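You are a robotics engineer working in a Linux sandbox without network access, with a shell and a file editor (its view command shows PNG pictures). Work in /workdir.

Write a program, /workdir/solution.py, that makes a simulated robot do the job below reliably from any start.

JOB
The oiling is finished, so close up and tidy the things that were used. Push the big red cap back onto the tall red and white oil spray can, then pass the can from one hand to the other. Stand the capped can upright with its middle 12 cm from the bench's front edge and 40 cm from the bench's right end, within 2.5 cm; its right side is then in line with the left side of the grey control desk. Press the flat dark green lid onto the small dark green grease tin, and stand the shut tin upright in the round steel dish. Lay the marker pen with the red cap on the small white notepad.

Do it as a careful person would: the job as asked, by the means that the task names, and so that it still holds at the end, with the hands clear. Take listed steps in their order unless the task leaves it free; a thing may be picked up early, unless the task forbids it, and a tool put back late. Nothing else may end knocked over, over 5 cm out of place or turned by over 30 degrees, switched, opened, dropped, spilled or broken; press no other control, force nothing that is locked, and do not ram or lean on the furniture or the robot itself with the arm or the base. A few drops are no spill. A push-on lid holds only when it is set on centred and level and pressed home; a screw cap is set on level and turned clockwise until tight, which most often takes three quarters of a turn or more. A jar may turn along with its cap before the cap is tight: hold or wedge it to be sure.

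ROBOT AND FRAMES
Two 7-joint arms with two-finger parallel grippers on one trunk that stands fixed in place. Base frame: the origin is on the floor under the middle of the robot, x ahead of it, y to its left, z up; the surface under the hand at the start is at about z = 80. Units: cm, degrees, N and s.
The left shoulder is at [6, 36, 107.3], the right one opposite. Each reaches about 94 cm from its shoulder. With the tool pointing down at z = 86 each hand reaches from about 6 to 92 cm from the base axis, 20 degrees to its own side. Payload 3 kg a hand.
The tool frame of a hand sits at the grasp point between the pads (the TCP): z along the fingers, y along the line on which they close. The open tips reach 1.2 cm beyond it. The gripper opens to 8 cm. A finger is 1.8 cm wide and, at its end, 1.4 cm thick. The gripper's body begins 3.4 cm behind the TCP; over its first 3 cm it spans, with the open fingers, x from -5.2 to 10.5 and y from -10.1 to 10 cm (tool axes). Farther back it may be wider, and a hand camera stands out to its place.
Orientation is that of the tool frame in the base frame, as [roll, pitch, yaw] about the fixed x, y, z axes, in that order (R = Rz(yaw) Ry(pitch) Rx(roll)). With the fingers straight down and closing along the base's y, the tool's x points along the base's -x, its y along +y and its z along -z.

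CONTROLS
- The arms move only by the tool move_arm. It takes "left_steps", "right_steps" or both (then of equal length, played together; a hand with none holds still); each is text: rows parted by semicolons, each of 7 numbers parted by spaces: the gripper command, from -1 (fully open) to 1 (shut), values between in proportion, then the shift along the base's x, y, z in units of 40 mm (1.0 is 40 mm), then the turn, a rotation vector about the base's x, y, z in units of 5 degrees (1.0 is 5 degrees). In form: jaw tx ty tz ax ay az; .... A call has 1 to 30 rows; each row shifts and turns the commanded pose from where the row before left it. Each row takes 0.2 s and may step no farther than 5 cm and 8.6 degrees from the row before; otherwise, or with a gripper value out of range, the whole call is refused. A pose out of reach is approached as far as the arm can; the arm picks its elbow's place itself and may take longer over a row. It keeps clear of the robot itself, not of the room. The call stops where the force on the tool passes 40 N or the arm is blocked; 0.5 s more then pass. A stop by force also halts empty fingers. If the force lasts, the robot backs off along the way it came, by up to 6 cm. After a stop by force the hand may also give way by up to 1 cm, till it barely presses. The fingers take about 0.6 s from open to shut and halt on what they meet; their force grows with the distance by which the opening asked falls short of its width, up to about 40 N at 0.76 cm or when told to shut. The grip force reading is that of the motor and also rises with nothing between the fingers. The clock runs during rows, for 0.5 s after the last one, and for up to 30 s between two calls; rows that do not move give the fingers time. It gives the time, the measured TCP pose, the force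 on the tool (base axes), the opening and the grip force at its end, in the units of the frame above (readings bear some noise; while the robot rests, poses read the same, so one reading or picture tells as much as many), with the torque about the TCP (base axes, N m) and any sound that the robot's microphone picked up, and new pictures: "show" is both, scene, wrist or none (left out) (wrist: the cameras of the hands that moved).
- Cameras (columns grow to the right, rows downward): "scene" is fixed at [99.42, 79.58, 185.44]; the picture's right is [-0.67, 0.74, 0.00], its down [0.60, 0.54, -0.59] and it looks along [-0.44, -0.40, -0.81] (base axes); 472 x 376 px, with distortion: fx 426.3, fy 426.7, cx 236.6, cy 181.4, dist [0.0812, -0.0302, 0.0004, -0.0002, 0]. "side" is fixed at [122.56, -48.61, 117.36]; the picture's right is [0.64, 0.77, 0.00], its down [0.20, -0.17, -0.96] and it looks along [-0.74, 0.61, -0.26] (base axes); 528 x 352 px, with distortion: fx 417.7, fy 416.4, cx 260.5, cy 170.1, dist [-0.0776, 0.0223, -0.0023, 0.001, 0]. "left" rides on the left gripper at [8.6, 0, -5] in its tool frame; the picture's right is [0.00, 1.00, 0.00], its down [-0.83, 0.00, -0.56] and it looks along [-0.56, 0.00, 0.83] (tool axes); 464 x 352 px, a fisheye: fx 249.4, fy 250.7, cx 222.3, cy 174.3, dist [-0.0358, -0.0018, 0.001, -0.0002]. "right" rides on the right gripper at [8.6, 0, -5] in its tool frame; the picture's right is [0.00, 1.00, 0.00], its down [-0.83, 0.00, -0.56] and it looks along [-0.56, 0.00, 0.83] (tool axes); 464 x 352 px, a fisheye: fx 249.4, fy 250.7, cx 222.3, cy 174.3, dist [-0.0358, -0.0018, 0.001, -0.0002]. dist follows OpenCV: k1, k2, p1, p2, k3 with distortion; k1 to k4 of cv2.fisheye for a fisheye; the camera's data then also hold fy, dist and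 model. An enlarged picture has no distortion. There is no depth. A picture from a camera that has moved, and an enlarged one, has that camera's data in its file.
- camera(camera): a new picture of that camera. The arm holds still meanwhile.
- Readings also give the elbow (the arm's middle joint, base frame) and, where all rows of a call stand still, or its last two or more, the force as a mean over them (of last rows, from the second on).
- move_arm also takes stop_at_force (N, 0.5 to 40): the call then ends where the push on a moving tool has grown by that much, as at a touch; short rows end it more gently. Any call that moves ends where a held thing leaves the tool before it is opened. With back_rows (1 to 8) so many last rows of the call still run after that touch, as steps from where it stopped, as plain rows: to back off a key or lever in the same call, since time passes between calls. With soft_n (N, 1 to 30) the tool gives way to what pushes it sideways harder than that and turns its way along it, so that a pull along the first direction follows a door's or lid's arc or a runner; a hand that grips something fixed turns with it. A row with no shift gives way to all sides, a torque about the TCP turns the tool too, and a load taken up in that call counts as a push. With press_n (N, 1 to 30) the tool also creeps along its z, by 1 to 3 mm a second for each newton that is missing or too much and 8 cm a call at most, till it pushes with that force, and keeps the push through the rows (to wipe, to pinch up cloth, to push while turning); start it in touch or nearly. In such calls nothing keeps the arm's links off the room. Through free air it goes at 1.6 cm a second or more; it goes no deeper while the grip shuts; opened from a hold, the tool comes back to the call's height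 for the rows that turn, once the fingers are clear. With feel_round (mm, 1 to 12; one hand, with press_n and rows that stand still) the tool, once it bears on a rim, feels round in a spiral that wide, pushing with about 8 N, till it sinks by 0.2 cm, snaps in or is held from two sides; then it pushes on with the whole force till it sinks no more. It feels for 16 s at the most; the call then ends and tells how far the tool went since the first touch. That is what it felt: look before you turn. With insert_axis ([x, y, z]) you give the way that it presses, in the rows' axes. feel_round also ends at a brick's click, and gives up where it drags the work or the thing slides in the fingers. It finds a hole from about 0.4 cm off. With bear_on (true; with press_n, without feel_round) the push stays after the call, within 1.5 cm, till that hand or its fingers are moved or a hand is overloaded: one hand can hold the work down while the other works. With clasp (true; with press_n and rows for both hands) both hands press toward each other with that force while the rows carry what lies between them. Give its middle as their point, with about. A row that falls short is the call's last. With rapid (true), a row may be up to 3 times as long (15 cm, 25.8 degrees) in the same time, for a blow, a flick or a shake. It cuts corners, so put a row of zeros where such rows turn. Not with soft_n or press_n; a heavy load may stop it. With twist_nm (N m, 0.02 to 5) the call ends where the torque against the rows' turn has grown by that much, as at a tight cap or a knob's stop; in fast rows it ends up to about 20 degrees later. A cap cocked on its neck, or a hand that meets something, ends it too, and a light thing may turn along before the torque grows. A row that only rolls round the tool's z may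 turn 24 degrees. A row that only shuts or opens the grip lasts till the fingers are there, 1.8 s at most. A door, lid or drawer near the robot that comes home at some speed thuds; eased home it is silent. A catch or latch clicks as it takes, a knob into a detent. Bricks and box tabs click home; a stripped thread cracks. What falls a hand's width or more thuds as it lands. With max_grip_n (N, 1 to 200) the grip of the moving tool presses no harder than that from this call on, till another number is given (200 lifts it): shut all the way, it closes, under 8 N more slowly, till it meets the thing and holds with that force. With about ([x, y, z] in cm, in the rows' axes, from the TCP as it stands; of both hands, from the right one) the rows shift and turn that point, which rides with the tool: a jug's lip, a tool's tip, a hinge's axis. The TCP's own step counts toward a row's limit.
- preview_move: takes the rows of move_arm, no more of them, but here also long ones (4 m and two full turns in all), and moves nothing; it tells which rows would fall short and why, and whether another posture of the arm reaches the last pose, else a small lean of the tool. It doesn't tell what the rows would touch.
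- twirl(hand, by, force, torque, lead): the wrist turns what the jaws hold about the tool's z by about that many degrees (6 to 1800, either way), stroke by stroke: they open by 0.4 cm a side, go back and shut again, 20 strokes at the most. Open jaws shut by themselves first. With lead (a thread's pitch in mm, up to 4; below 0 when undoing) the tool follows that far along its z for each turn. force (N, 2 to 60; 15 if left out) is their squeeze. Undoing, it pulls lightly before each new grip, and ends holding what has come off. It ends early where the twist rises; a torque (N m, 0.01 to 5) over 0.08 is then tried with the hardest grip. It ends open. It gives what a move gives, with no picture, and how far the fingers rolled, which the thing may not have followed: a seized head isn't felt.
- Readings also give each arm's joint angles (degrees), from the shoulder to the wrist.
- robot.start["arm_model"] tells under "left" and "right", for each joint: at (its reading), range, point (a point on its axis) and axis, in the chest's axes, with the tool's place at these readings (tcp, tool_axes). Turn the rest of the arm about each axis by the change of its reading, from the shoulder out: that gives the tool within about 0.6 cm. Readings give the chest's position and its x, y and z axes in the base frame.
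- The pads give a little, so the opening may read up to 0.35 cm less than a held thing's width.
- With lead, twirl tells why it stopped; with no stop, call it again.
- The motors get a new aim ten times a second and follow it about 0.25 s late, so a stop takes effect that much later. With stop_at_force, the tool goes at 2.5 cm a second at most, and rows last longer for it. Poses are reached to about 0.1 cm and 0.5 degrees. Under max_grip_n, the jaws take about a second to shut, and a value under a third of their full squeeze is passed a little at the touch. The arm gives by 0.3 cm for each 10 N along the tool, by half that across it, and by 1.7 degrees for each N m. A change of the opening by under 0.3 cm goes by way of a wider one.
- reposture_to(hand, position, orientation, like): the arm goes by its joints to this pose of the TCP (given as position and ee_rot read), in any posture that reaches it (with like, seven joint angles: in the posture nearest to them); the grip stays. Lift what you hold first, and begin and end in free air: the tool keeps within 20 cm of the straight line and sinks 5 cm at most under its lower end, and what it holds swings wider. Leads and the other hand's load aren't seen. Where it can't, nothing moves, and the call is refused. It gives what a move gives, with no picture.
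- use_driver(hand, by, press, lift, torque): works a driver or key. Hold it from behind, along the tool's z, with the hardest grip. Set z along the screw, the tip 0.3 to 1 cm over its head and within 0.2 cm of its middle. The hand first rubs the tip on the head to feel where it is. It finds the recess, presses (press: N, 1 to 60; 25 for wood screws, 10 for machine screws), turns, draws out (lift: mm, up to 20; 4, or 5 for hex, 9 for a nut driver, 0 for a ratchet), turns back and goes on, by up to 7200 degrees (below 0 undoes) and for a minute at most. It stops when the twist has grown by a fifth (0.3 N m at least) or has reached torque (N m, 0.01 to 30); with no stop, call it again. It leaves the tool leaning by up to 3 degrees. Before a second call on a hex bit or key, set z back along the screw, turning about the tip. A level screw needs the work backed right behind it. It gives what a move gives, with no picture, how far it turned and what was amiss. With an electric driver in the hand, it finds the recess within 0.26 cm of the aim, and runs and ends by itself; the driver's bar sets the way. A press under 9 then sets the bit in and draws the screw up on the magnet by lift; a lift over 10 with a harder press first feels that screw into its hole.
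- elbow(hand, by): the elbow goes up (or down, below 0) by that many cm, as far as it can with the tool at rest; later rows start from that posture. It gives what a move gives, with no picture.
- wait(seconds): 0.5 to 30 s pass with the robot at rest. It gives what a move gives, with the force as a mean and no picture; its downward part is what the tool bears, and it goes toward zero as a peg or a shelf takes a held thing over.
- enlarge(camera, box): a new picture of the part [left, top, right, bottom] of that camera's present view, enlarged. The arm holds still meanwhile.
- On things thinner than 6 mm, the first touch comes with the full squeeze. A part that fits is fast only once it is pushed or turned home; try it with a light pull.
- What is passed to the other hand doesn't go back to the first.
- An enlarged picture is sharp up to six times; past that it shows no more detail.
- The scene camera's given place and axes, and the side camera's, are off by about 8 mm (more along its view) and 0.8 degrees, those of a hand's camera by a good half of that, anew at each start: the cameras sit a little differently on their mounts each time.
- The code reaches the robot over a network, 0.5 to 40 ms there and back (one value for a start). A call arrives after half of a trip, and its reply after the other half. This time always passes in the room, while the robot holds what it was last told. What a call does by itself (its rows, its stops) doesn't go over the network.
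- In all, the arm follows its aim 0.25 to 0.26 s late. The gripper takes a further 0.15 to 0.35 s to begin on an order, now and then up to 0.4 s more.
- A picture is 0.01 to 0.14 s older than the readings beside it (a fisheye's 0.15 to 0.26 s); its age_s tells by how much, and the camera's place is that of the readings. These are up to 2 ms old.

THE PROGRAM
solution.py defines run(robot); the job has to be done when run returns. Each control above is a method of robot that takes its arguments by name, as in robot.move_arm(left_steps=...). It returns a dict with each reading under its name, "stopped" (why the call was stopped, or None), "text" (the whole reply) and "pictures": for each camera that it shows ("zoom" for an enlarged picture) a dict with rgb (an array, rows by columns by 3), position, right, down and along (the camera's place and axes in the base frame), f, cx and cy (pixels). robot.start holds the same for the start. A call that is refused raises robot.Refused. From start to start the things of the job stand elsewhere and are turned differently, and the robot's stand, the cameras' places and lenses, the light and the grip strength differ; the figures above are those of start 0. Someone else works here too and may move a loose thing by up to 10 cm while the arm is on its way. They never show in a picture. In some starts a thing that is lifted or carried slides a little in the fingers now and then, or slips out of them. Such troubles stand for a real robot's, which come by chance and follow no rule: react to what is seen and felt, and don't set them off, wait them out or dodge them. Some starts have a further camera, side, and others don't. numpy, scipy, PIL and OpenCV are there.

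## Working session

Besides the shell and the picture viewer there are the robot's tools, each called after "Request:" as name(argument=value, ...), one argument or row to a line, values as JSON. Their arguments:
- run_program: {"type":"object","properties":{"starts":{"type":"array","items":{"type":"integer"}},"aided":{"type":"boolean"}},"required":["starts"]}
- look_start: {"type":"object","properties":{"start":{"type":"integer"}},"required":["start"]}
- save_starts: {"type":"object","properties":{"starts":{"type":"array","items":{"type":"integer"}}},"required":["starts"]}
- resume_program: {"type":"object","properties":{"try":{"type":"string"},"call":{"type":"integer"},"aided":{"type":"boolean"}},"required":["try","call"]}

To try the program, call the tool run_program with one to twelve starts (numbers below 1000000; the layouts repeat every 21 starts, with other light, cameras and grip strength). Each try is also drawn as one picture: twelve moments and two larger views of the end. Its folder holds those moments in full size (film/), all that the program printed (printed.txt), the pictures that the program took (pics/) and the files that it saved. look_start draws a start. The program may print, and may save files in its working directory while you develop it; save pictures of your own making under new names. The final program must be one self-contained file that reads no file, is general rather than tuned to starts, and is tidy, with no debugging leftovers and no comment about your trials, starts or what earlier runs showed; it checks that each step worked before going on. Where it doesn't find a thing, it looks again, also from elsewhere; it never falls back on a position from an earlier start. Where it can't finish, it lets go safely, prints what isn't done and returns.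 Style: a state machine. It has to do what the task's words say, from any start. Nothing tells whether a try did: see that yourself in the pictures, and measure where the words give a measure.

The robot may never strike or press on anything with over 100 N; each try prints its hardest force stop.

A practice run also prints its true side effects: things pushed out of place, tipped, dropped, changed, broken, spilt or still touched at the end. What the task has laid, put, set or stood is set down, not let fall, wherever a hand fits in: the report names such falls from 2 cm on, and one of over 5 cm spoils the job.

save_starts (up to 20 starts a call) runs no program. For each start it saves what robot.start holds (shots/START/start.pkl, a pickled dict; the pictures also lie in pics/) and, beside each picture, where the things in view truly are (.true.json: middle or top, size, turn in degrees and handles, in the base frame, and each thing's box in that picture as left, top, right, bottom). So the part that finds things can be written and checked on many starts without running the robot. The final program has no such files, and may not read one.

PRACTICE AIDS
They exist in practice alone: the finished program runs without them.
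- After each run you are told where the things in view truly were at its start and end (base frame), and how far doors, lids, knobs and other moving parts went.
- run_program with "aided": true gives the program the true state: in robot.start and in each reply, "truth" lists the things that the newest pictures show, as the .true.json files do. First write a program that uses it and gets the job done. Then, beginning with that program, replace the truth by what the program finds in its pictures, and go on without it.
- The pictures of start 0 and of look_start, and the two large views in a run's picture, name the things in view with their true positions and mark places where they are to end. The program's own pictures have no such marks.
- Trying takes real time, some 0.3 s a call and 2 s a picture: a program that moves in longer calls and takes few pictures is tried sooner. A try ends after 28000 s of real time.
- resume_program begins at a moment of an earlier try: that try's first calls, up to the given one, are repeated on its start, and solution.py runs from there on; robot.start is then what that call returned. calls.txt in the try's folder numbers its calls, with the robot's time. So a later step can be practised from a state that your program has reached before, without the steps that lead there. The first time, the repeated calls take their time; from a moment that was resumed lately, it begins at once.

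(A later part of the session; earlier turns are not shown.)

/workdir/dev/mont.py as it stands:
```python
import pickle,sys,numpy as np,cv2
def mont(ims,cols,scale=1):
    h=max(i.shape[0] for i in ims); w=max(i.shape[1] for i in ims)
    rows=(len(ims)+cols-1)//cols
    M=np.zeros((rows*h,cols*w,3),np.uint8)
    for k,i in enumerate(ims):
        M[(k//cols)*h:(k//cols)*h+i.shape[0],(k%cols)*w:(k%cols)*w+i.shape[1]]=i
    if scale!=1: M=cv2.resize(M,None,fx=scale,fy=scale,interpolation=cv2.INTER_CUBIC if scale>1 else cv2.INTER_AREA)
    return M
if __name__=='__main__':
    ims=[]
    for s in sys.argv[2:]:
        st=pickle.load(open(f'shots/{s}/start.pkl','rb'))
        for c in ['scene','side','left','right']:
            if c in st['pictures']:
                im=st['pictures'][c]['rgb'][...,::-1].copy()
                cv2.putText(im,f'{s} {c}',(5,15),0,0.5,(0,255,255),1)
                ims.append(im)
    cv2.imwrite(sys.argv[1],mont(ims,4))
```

View /workdir/dev/a.png

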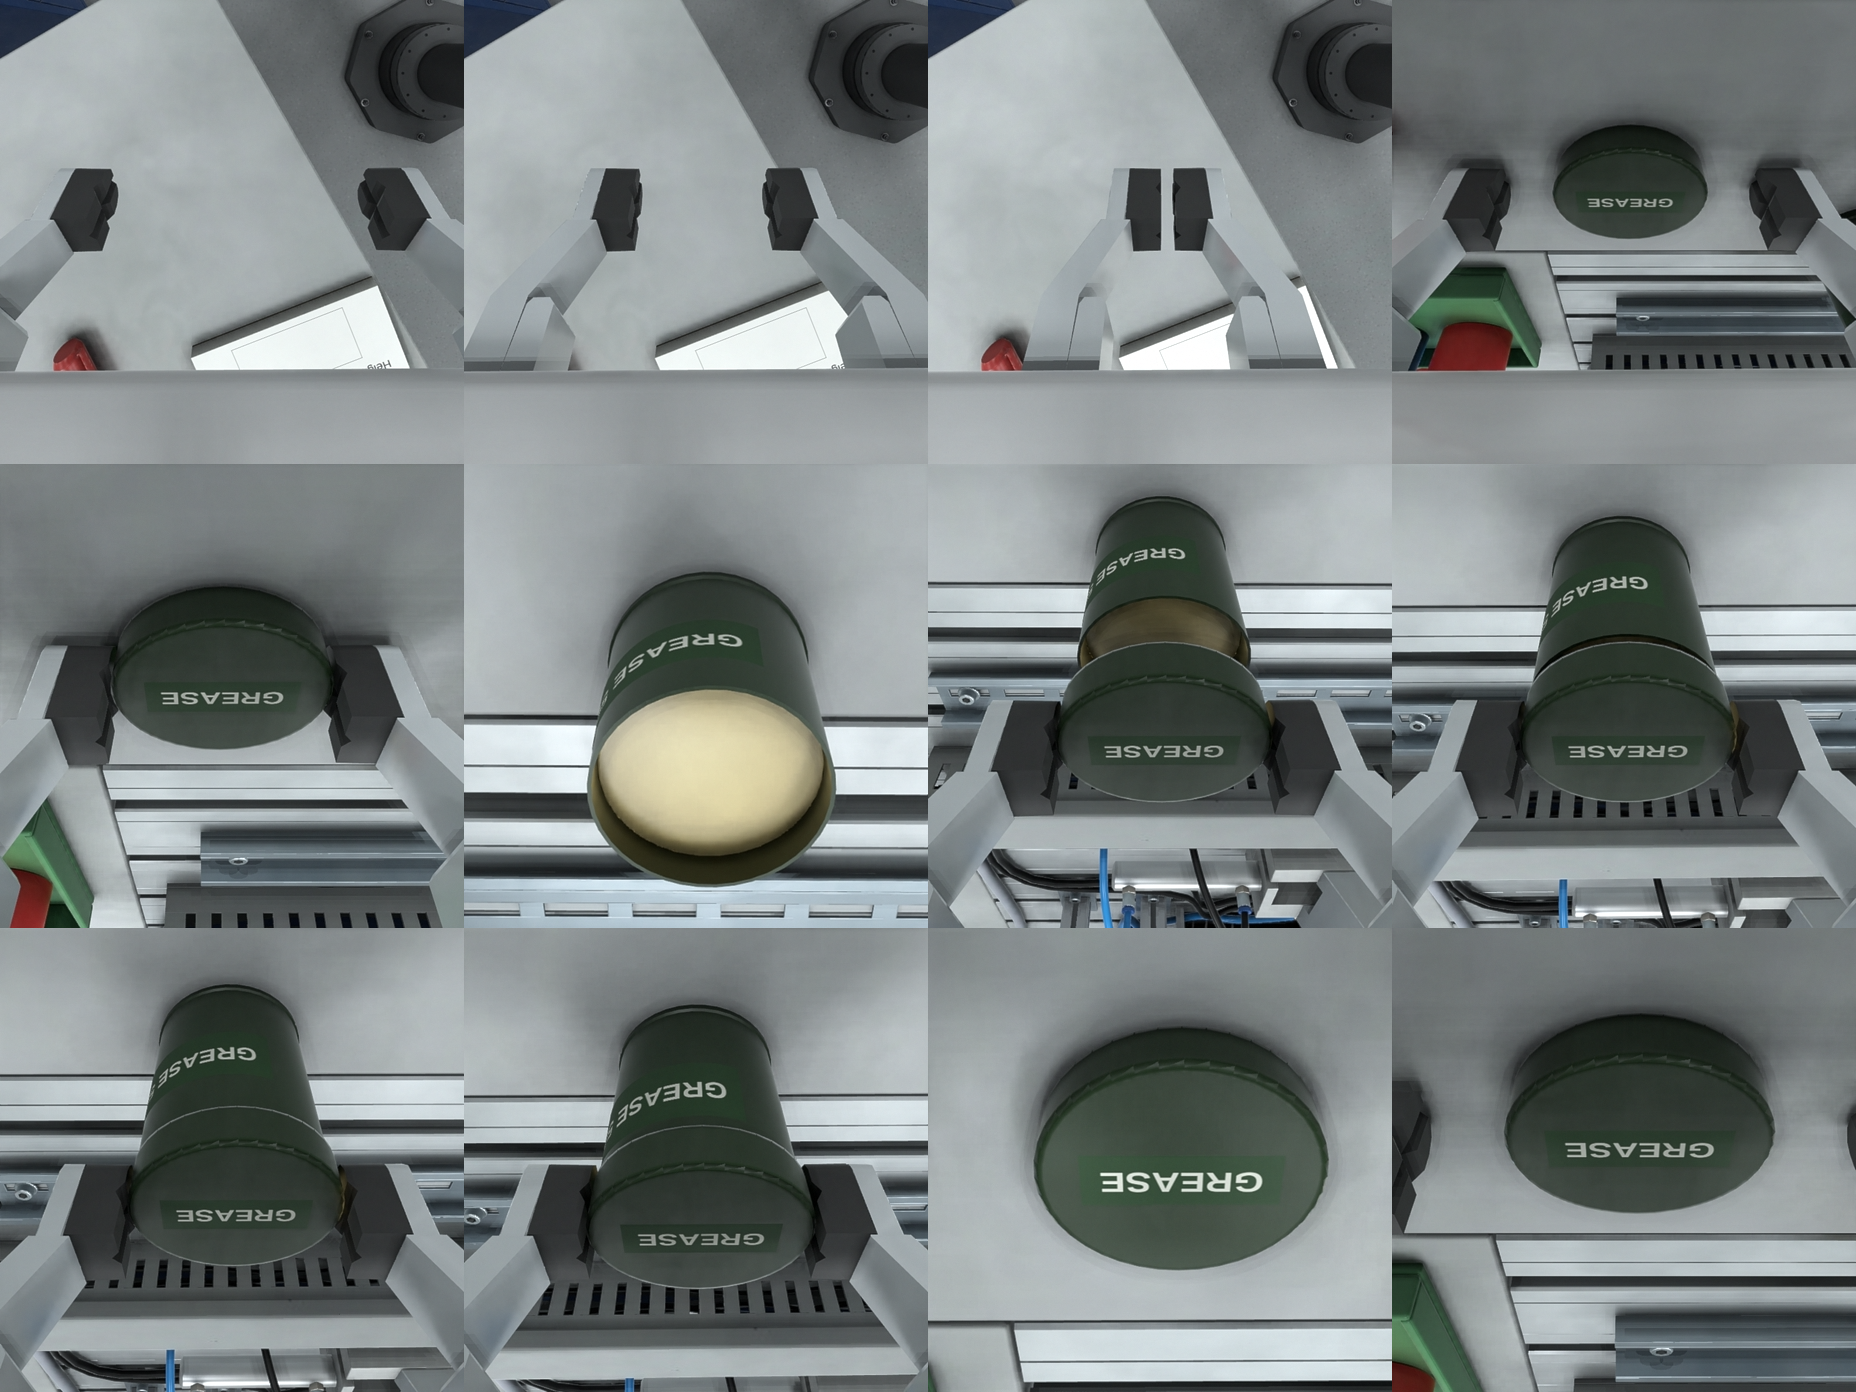

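```bash
cd /workdir; cat > dev/kin.py <<'E'
import numpy as np
from scipy.spatial.transform import Rotation as Rot
DOWN = np.diag([-1.0, 1.0, -1.0])
def tool_axes(yaw,pitch):
    a=np.stack(np.broadcast_arrays(np.asarray(pitch,float),np.asarray(yaw,float)),-1)
    return Rot.from_euler('yz',a,degrees=True).as_matrix()@DOWN
class Kin:
    def __init__(s,start,h):
        m=start['arm_model'][h]; c=np.array(start['chest position'])
        s.q0=np.radians(m['at']); s.lim=np.radians(m['range']); s.pt=np.array(m['point'])+c; s.ax=np.array(m['axis']); s.ax/=np.linalg.norm(s.ax,axis=1,keepdims=True)
        s.tcp=np.array(m['tcp'])+c; s.R=np.array(m['tool_axes']).T
    def fk(s,q):
        n=len(q); R=np.tile(np.eye(3),(n,1,1)); t=np.zeros((n,3)); P=[];A=[]
        for j in range(7):
            p=R@s.pt[j]+t; P.append(p); A.append(R@s.ax[j])
            R=R@Rot.from_rotvec((q[:,j]-s.q0[j])[:,None]*s.ax[j]).as_matrix(); t=p-R@s.pt[j]
        return R@s.tcp+t,R@s.R,np.stack(P,1),np.stack(A,1)
    def ik(s,p,R,q,it=6):
        for _ in range(it):
            tp,tR,P,A=s.fk(q)
            e=np.concatenate([(p-tp)/30,Rot.from_matrix(R@tR.transpose(0,2,1)).as_rotvec()],1)
            J=np.concatenate([np.cross(A,tp[:,None]-P)/30,A],2)
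            G=J@np.linalg.inv(J.transpose(0,2,1)@J+1e-3*np.eye(6))
            q=np.clip(q+np.clip((G@e[...,None])[...,0],-.3,.3),s.lim[:,0],s.lim[:,1])
        return q
E
python3 - <<'E'
import sys; sys.path.insert(0,'dev')
from kin import *; from lg import *; from ba import View
np.set_printoptions(precision=1,suppress=True,linewidth=200)
L=pickle.load(open('runs/007_start5/log.pkl','rb'))
print({k:v for k,v in L[3]['last'].items() if 'right' in k})
st=pickle.load(open('shots/0/start.pkl','rb'))
k=Kin(st,'right')
for goal in ((56,-10),(66,0),(56,0),(66,-10)):
  for yaw in (-60,-75,-90,-105,-120,-135,-150,-180,210,180):
    q=k.q0[None].copy(); a=np.array([*k.tcp,0,0]); z=tool_axes(yaw,90)[:,2]; mid=np.array([goal[0]-12*z[0],goal[1]-12*z[1],100,yaw,90]); b=np.array([*goal,88,yaw,90])
    mx=0
    for w in np.r_[np.linspace(a,mid,25),np.linspace(mid,b,5)]:
        q=k.ik(w[None,:3],tool_axes(w[3],w[4])[None],q); tp,tR,P,A=k.fk(q); mx=max(mx,np.linalg.norm(tp-w[:3]))
    print(goal,yaw,np.degrees(q[0]),'err %.1f %.1f'%(mx,np.linalg.norm(tp-w[:3])),'W',P[0,5],'ax6',A[0,5],'elbow',P[0,3])
ims=[]
for s,c in ((0,'scene'),(8,'scene'),(12,'side'),(13,'side'),(1,'side'),(13,'scene')):
    st=pickle.load(open(f'shots/{s}/start.pkl','rb')); p=st['pictures'][c]; im=cv2.resize(p['rgb'][...,::-1],None,fx=1.4,fy=1.4,interpolation=cv2.INTER_CUBIC)
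    A=np.column_stack([p['right'],p['down'],p['along']]); K=np.array([[p['f'],0,p['cx']],[0,p['fy'],p['cy']],[0,0,1]])
    def circ(P,r,col):
        cc=(P-p['position'])@A
        if cc[2]<10: return
        u=cv2.projectPoints(cc[None],np.zeros(3),np.zeros(3),K,p['dist'])[0][0,0]*1.4
        if abs(u).max()<3000: cv2.circle(im,tuple(int(x) for x in u),max(1,int(1.4*r*p['f']/cc[2])),col,1)
    for h in ('left','right'):
        k=Kin(st,h); tp,tR,P,Ax=k.fk(k.q0[None]); tp,tR,P,Ax=tp[0],tR[0],P[0],Ax[0]
        for z in (12,16,20.7,23): circ(tp-z*tR[:,2],4.7,(0,255,0))
        circ(P[5],5.3,(0,0,255)); circ(P[5]+7*Ax[5],5.3,(255,0,0)); circ(P[5]-7*Ax[5],2,(255,255,0))
        for x in (-3.2,3.2):
            for y in (-10.1,10.1):
                for z in (-3.4,-10): circ(tp+tR@[x,y,z],0.3,(0,255,255))
        circ(tp+tR@[8.6,0,-5],2,(255,0,255));circ(tp+tR@[-5.2,0,-3.4],.3,(255,0,255))
    ims.append(im)
cv2.imwrite('dev/a.png',mont(ims,3))
E
```

```text
{'right_position': [71.92, -7.0, 100.2], 'right_ee_rot': [-179.9, 0.1, -180.0], 'right_wrist_force': [-0.1, -0.4, -0.5], 'right_mean force': [0.09, -0.24, 0.07], 'right_wrist_torque': [0.01, -0.02, 0.0], 'right_gripper_width': 7.97, 'right_gripper_force': 0.2, 'right_joint angles': [19.9, 34.6, 5.2, 79.0, -3.4, 66.5, 25.6], 'right_elbow': [28.9, -26.99, 128.61]}
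(56, -10) -60 [ -2.   47.    9.3 100.3  64.8  98.5  32.7] err 0.0 0.0 W [ 62.2 -30.3  95.4] ax6 [0.7 0.4 0.5] elbow [ 34.7 -35.7 122.9]
(56, -10) -75 [ -1.9  40.5   8.1 112.5  78.1  90.3  27.7] err 0.0 0.0 W [ 57.4 -31.1  95.8] ax6 [0.9 0.2 0.5] elbow [ 32.8 -35.7 126. ]
(56, -10) -90 [ -0.1  35.    6.9 122.9  93.6  84.3  21.9] err 0.0 0.0 W [ 52.7 -30.7  96.2] ax6 [ 0.9 -0.   0.4] elbow [ 30.8 -35.1 128.5]
(56, -10) -105 [  3.5  30.5   5.5 131.5 111.4  80.5  15.7] err 0.0 0.0 W [ 48.3 -29.4  96.5] ax6 [ 0.9 -0.2  0.3] elbow [ 29.  -33.8 130.4]
(56, -10) -120 [  8.8  27.    4.1 138.4 131.2  78.8   9.7] err 0.0 0.0 W [ 44.4 -27.2  96.7] ax6 [ 0.9 -0.5  0.2] elbow [ 27.3 -32.1 131.7]
(56, -10) -135 [ 14.2  24.8   4.3 143.1 152.5  78.3   4. ] err 0.0 0.0 W [ 40.9 -24.2  96.8] ax6 [ 0.7 -0.7  0.1] elbow [ 25.9 -30.3 132.6]
(56, -10) -150 [ 12.   24.3  12.5 145.6 164.   78.8  -3.8] err 3.4 3.0 W [ 38.2 -21.   96.7] ax6 [ 0.6 -0.8 -0. ] elbow [ 25.5 -30.  132.8]
(56, -10) -180 [ 131.7  -87.1 -116.7  143.8  162.1   97.6  -72. ] err 25.9 0.0 W [ 35.3 -18.4  90.7] ax6 [-0.  -0.3 -1. ] elbow [ 32.6 -54.8 105.2]
(56, -10) 210 [  25.3   23.2    1.1  147.2 -164.    80.1    0.2] err 6.9 6.5 W [ 37.  -20.6  96.6] ax6 [ 0.2 -1.  -0.1] elbow [ 24.  -27.3 133.1]
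(56, -10) 180 [  24.5   26.7   14.5  141.1 -142.5   83.7  -13. ] err 0.0 0.0 W [ 35.3 -12.   96.6] ax6 [-0.  -1.  -0.2] elbow [ 24.6 -25.3 131.9]
(66, 0) -60 [ 0.5 67.  20.5 67.1 62.2 93.6 50. ] err 0.0 0.0 W [ 70.5 -21.3  93.7] ax6 [0.6 0.3 0.8] elbow [ 38.1 -32.8 112.6]
(66, 0) -75 [ 1.3 56.2 16.7 85.3 77.8 82.2 40.9] err 0.0 0.0 W [ 65.8 -21.5  94.7] ax6 [0.7 0.2 0.7] elbow [ 36.6 -32.9 118.3]
(66, 0) -90 [ 2.9 48.9 15.2 98.  94.7 73.4 32.1] err 0.0 0.0 W [ 61.3 -20.7  95.5] ax6 [ 0.8 -0.   0.5] elbow [ 34.9 -32.4 122.1]
(66, 0) -105 [  6.2  43.6  13.7 106.9 114.1  67.5  22.8] err 0.0 0.0 W [ 57.3 -19.1  96.1] ax6 [ 0.9 -0.2  0.4] elbow [ 33.2 -31.1 124.7]
(66, 0) -120 [ 10.7  39.8  12.1 113.1 135.1  64.3  13.3] err 0.0 0.0 W [ 53.9 -16.9  96.6] ax6 [ 0.8 -0.5  0.2] elbow [ 31.6 -29.4 126.4]
(66, 0) -135 [ 15.5  37.6  11.2 116.8 156.9  63.3   3.6] err 0.0 0.0 W [ 51.  -14.2  96.8] ax6 [ 0.7 -0.7  0.1] elbow [ 30.3 -27.6 127.4]
(66, 0) -150 [ -2.1  42.6  32.6 118.4 164.   63.7 -18.3] err 4.2 2.3 W [ 49.3 -12.8  96.3] ax6 [ 0.6 -0.8 -0.2] elbow [ 32.6 -32.5 125.9]
(66, 0) -180 [-31.7  99.   72.  116.9 163.2  88.4 -78.4] err 22.9 0.0 W [45.3 -8.6 89.8] ax6 [ 0.  -0.2 -1. ] elbow [ 36.3 -45.5  99.8]
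(66, 0) 210 [  43.3   36.9  -11.7  118.8 -164.    64.5    5.2] err 3.8 3.0 W [47.4 -9.8 96.6] ax6 [ 0.3 -0.9  0. ] elbow [ 25.6 -19.8 127.8]
(66, 0) 180 [  32.2   39.5    8.3  113.8 -139.2   72.3  -21.4] err 0.0 0.0 W [45.3 -3.2 96.2] ax6 [-0.  -0.9 -0.4] elbow [ 27.7 -20.9 126.5]
(56, 0) -60 [ 3.7 50.  14.4 96.2 70.  90.9 36.1] err 0.0 0.0 W [ 61.9 -20.5  95.1] ax6 [0.7 0.4 0.6] elbow [ 35.1 -32.  121.5]
(56, 0) -75 [  4.3  43.2  13.5 108.5  84.8  82.4  29.5] err 0.0 0.0 W [ 57.2 -21.1  95.7] ax6 [0.8 0.2 0.5] elbow [ 33.2 -32.  124.8]
(56, 0) -90 [  6.6  37.7  12.4 118.3 102.1  76.6  22.1] err 0.0 0.0 W [ 52.7 -20.7  96.2] ax6 [ 0.9 -0.   0.4] elbow [ 31.3 -31.3 127.4]
(56, 0) -105 [ 10.6  33.5  11.  125.9 121.6  73.4  14.4] err 0.0 0.0 W [ 48.5 -19.4  96.5] ax6 [ 0.9 -0.3  0.2] elbow [ 29.5 -30.  129.2]
(56, 0) -120 [ 15.6  30.5  10.1 131.5 142.5  72.1   7. ] err 0.0 0.0 W [ 44.7 -17.4  96.7] ax6 [ 0.9 -0.5  0.1] elbow [ 27.8 -28.4 130.4]
(56, 0) -135 [ 19.8  29.   11.2 134.7 163.9  72.4  -0.6] err 0.0 0.0 W [ 41.4 -14.7  96.8] ax6 [ 0.7 -0.7 -0. ] elbow [ 26.5 -26.9 131. ]
(56, 0) -150 [  0.4  34.   34.  136.7 164.   75.5 -18.1] err 7.5 4.8 W [ 38.9 -13.1  96.2] ax6 [ 0.7 -0.7 -0.2] elbow [ 29.3 -31.2 129.7]
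(56, 0) -180 [-30.5  91.   66.8 132.9 164.  104.3 -73.3] err 37.7 1.3 W [35.2 -8.4 90.5] ax6 [ 0.1 -0.3 -1. ] elbow [ 37.  -45.5 103.5]
(56, 0) 210 [  33.1   28.2    4.7  135.7 -164.    74.2   -4.3] err 2.6 2.6 W [ 38.2 -11.   96.7] ax6 [ 0.4 -0.9 -0.1] elbow [ 24.2 -23.3 131.3]
(56, 0) 180 [  34.3   32.8   14.5  128.8 -133.5   82.3  -19.3] err 0.0 0.0 W [35.3 -2.9 96.3] ax6 [-0.  -0.9 -0.3] elbow [ 24.5 -20.9 129.5]
(66, -10) -60 [ -6.   63.1  15.9  72.3  60.1 101.   46.1] err 0.0 0.0 W [ 70.9 -31.1  94.1] ax6 [0.6 0.3 0.7] elbow [ 37.8 -37.  114.5]
(66, -10) -75 [-5.  53.2 12.1 89.6 74.1 90.3 38.8] err 0.0 0.0 W [ 66.  -31.4  94.9] ax6 [0.8 0.2 0.6] elbow [ 36.2 -36.9 119.8]
(66, -10) -90 [ -3.5  45.9  10.5 102.6  89.3  81.6  31.7] err 0.0 0.0 W [ 61.4 -30.7  95.5] ax6 [ 0.9 -0.   0.5] elbow [ 34.4 -36.2 123.5]
(66, -10) -105 [ -0.6  40.3   9.1 112.6 106.8  75.3  24.1] err 0.0 0.0 W [ 57.2 -29.1  96. ] ax6 [ 0.9 -0.2  0.4] elbow [ 32.6 -35.  126.2]
(66, -10) -120 [  3.9  36.1   7.6 120.  126.4  71.5  16.3] err 0.0 0.0 W [ 53.5 -26.7  96.4] ax6 [ 0.8 -0.5  0.3] elbow [ 31.1 -33.2 128. ]
(66, -10) -135 [  9.1  33.3   6.6 125.  147.4  69.5   8.4] err 0.0 0.0 W [ 50.4 -23.7  96.7] ax6 [ 0.7 -0.7  0.1] elbow [ 29.7 -31.2 129.2]
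(66, -10) -150 [  8.   32.5  12.3 127.6 164.   68.6  -2.1] err 1.2 1.0 W [ 48.2 -20.6  96.8] ax6 [ 0.6 -0.8 -0. ] elbow [ 29.3 -30.9 129.6]
(66, -10) -180 [-42.7  82.5  65.9 128.  164.   85.9 -66.3] err 18.6 1.8 W [ 45.2 -18.1  91.5] ax6 [ 0.1 -0.4 -0.9] elbow [ 34.4 -52.  108.1]
(66, -10) 210 [  47.6   34.5  -24.7  129.8 -164.    72.1   14.6] err 7.6 5.7 W [ 46.1 -18.7  96.2] ax6 [ 0.2 -1.   0.1] elbow [ 24.8 -20.6 129.1]
(66, -10) 180 [  23.5   33.5    7.9  125.3 -148.6   73.7  -14.8] err 0.0 0.0 W [ 45.3 -12.2  96.5] ax6 [-0.  -1.  -0.3] elbow [ 27.8 -25.3 129.2]
```

View /workdir/dev/a.png

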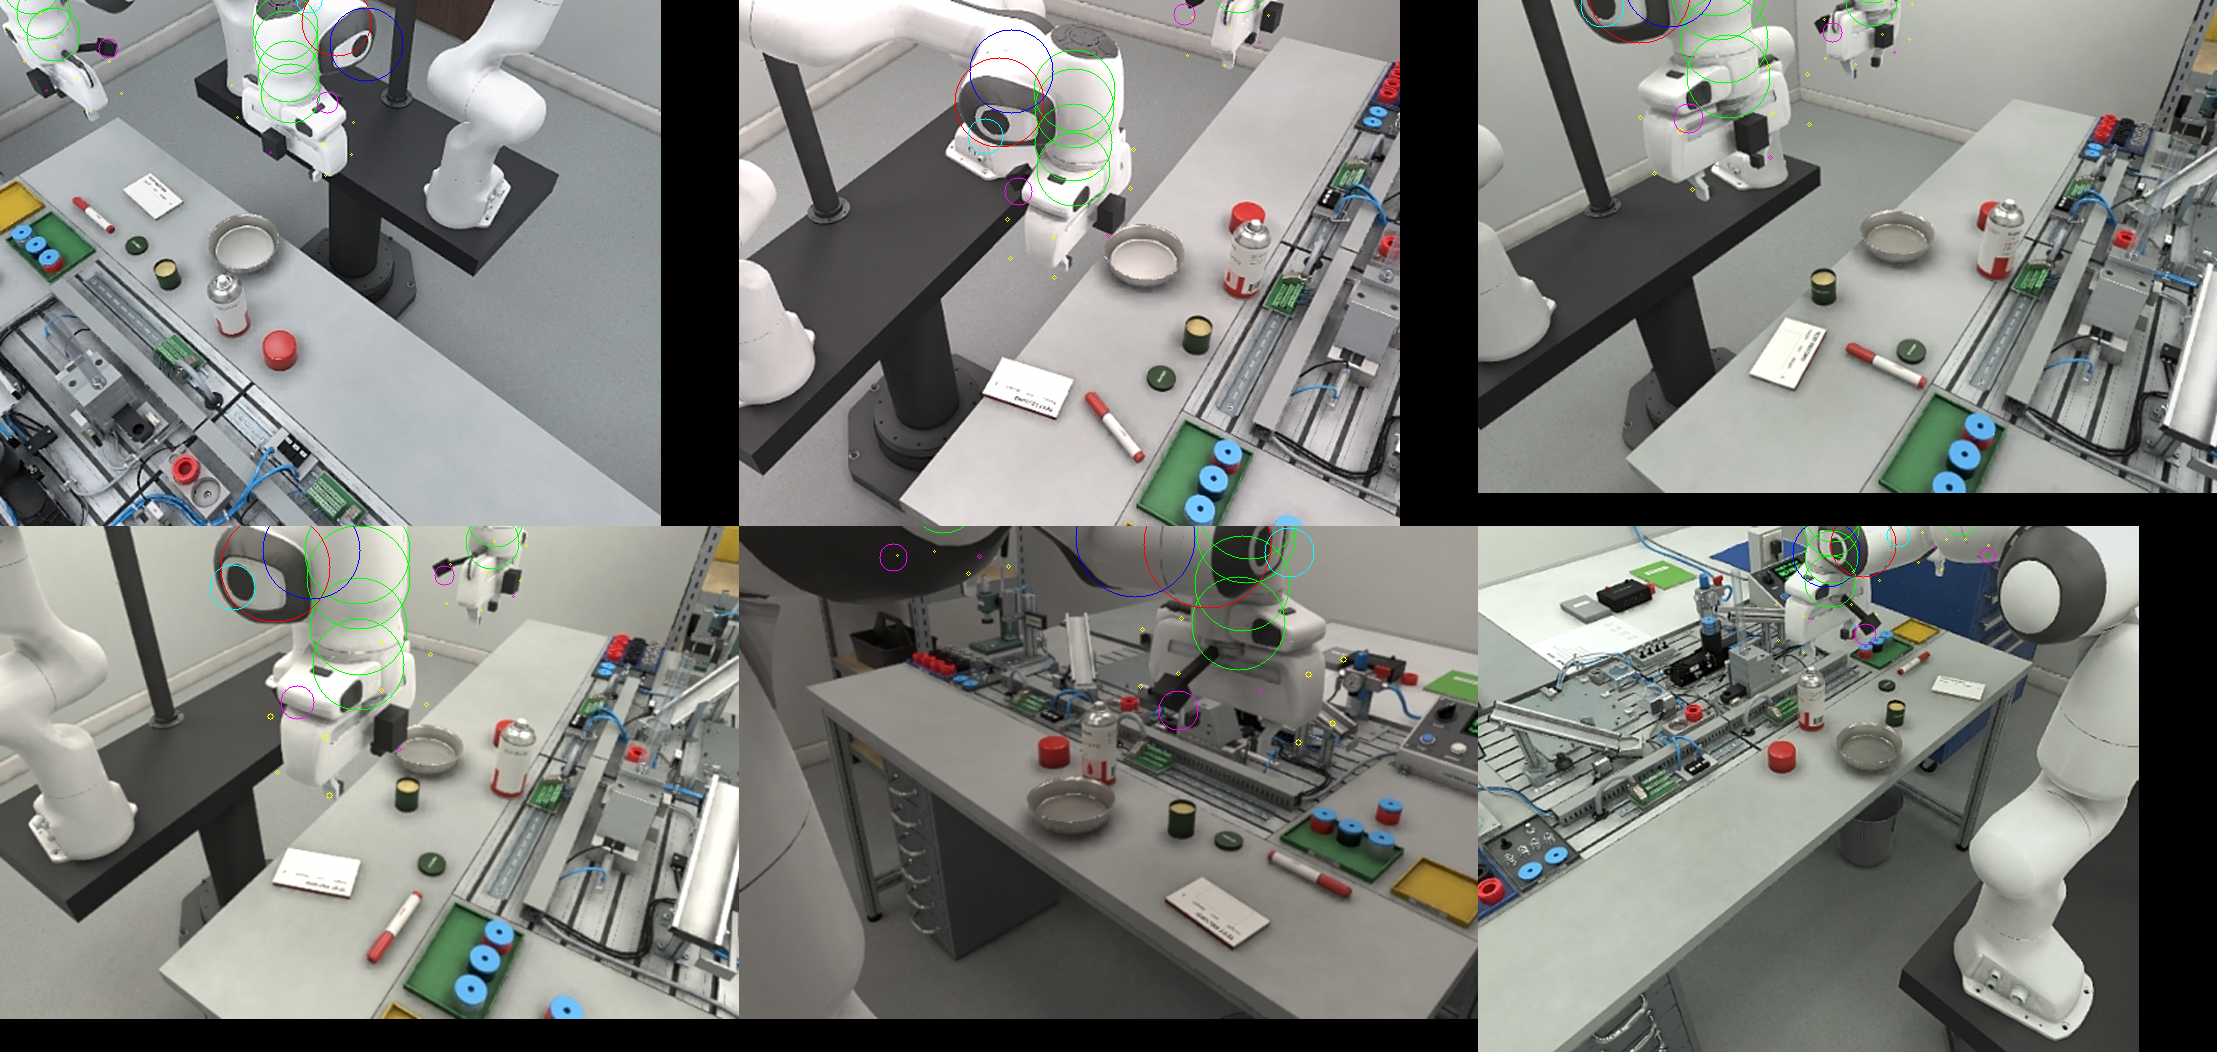

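```bash
cd /workdir; ls; ls dev runs | head -80; cat dev/base.py; cat dev/kin.py; cat dev/lg.py; cat dev/m2.py
```

```text
dev
pics
runs
shots
solution.py
start0
dev:
a.png
b.png
ba.py
base.py
kin.py
lg.py
m2.py
mont.py
tab.py

runs:
003_start0
004_start0
005_start0
005_start105
005_start21
005_start42
005_start63
005_start84
006_start1
006_start11
006_start12
006_start8
007_start0
007_start29
007_start3
007_start5
007_start8
007_start9
import math, pickle, time
import numpy as np
from scipy.spatial.transform import Rotation as Rot

def rot_of(rpy): return Rot.from_euler('xyz', rpy, degrees=True).as_matrix()
def Rz(a): return Rot.from_euler('z', a, degrees=True).as_matrix()
def Ry(a): return Rot.from_euler('y', a, degrees=True).as_matrix()
def Rx(a): return Rot.from_euler('x', a, degrees=True).as_matrix()
DOWN = np.diag([-1.0, 1.0, -1.0])

class Bot:
    def __init__(s, robot):
        s.r = robot; s.last = robot.start; s.jaw = {'left': -1, 'right': -1}; s.log = []
        s.truth = {}; s.cmd={h:s.pose(h) for h in ('left','right')}; s.v=True
        s.note(robot.start)
    def note(s, rep):
        if 'left_position' in rep: s.last = rep
        for t in rep.get('truth', []) or []:
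            s.truth[t['name']] = t
        return rep
    def pose(s, h): return np.array(s.last[h + '_position'], float), rot_of(s.last[h + '_ee_rot'])
    def rows(s, h, p, R, jaw=None, step=4.0, turn=7.0):
        p0, R0 = s.cmd[h]
        if R is None: R = R0
        if jaw is None: jaw = s.jaw[h]
        d = np.array(p, float) - p0; rv = Rot.from_matrix(R @ R0.T).as_rotvec(degrees=True)
        n = max(1, math.ceil(np.linalg.norm(d) / step), math.ceil(np.linalg.norm(rv) / turn))
        return [[jaw, *(d / n / 4), *(rv / n / 5)]] * n
    def play(s, h, rows, **kw):
        for i in range(0, len(rows), 30):
            txt = '; '.join(' '.join('%.5f' % v for v in r) for r in rows[i:i + 30])
            rep = s.note(s.r.move_arm(**{h + '_steps': txt}, **kw))
            s.jaw[h] = rows[i:i+30][-1][0]
            p,R=s.cmd[h]
            for r in rows[i:i+30]:
                p=p+4*np.array(r[1:4]); R=Rot.from_rotvec(5*np.array(r[4:7]),degrees=True).as_matrix()@R
            s.cmd[h]=(p,R)
            if rep['stopped'] or 'press_n' in kw: s.cmd[h]=s.pose(h)
            ex={k:v for k,v in rep.items() if k not in s.r.start and 'mean' not in k and 'joints allow' not in k and k!='stops so far'}
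            if 'heard' in ex: print('HEARD',ex['heard'])
            if rep['stopped']:
                (s.v and print('STOP', rep['stopped'][:90])); break
        return rep
    def go(s, h, p, R=None, jaw=None, step=4.0, turn=7.0, **kw):
        rep = s.play(h, s.rows(h, p, R, jaw, step, turn), **kw)
        q, Q = s.pose(h)
        if s.v: print('go', h, np.round(p, 2), 'err', np.round(q - p, 2), 'rot', None if R is None else np.round(Rot.from_matrix(Q @ R.T).as_rotvec(degrees=True), 2), 'F', rep[h + '_wrist_force'], 'w', rep[h + '_gripper_width'], 't', rep['t'], rep[h+'_joint angles'])
        return rep
    def grip(s, h, jaw, **kw):
        rep = s.play(h, [[jaw, 0, 0, 0, 0, 0, 0]], **kw)
        print('grip', h, jaw, rep[h + '_gripper_width'], rep[h + '_gripper_force'], rep[h + '_wrist_force'], rep['t'])
        return rep
    def shot(s, cam, box=None, tag=''):
        rep = s.r.camera(camera=cam) if box is None else s.r.enlarge(camera=cam, box=[int(b) for b in box])
        s.note(rep)
        s.log.append(dict(tag=tag, cam=cam, box=box, rep=rep, last={k: v for k, v in s.last.items() if k != 'pictures'}))
        return rep
    def save(s, name='log.pkl'):
        pickle.dump(s.log, open(name, 'wb'))

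    def fine(s,h,p,R,tol=0.06,n=5):
        for i in range(n):
            q,Q=s.pose(h); e=np.array(p)-q; rv=Rot.from_matrix(R@Q.T).as_rotvec(degrees=True)
            if np.linalg.norm(e)<tol and np.linalg.norm(rv)<0.4: break
            s.play(h,[[s.jaw[h],*(e*0.7/4),*(rv*0.7/5)]])
        q,Q=s.pose(h); s.v and print('fine',i,np.round(q-p,2),np.round(Rot.from_matrix(Q@R.T).as_rotvec(degrees=True),1))
    def T(s,n):
        t=s.truth[n]; return t['centre'],t['tilt']
import numpy as np
from scipy.spatial.transform import Rotation as Rot
DOWN = np.diag([-1.0, 1.0, -1.0])
def tool_axes(yaw,pitch):
    a=np.stack(np.broadcast_arrays(np.asarray(pitch,float),np.asarray(yaw,float)),-1)
    return Rot.from_euler('yz',a,degrees=True).as_matrix()@DOWN
class Kin:
    def __init__(s,start,h):
        m=start['arm_model'][h]; c=np.array(start['chest position'])
        s.q0=np.radians(m['at']); s.lim=np.radians(m['range']); s.pt=np.array(m['point'])+c; s.ax=np.array(m['axis']); s.ax/=np.linalg.norm(s.ax,axis=1,keepdims=True)
        s.tcp=np.array(m['tcp'])+c; s.R=np.array(m['tool_axes']).T
    def fk(s,q):
        n=len(q); R=np.tile(np.eye(3),(n,1,1)); t=np.zeros((n,3)); P=[];A=[]
        for j in range(7):
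            p=R@s.pt[j]+t; P.append(p); A.append(R@s.ax[j])
            R=R@Rot.from_rotvec((q[:,j]-s.q0[j])[:,None]*s.ax[j]).as_matrix(); t=p-R@s.pt[j]
        return R@s.tcp+t,R@s.R,np.stack(P,1),np.stack(A,1)
    def ik(s,p,R,q,it=6):
        for _ in range(it):
            tp,tR,P,A=s.fk(q)
            e=np.concatenate([(p-tp)/30,Rot.from_matrix(R@tR.transpose(0,2,1)).as_rotvec()],1)
            J=np.concatenate([np.cross(A,tp[:,None]-P)/30,A],2)
            G=J@np.linalg.inv(J.transpose(0,2,1)@J+1e-3*np.eye(6))
            q=np.clip(q+np.clip((G@e[...,None])[...,0],-.3,.3),s.lim[:,0],s.lim[:,1])
        return q
import pickle,cv2,sys,numpy as np
sys.path.insert(0,'/workdir/dev')
from mont import mont
def pics(run,pred):
    L=pickle.load(open(f'runs/{run}/log.pkl','rb'))
    return [(e,list(e['rep']['pictures'].values())[0]) for e in L if pred(e)]
import sys,cv2,glob,os
sys.path.insert(0,'dev')
from mont import mont
out=sys.argv[1]; cols=int(sys.argv[2]); scale=float(sys.argv[3])
ims=[]
for f in sys.argv[4:]:
    im=cv2.imread(f); cv2.putText(im,os.path.basename(f)[:-4],(5,15),0,0.5,(0,255,255),1); ims.append(im)
cv2.imwrite(out,mont(ims,cols,scale))
```

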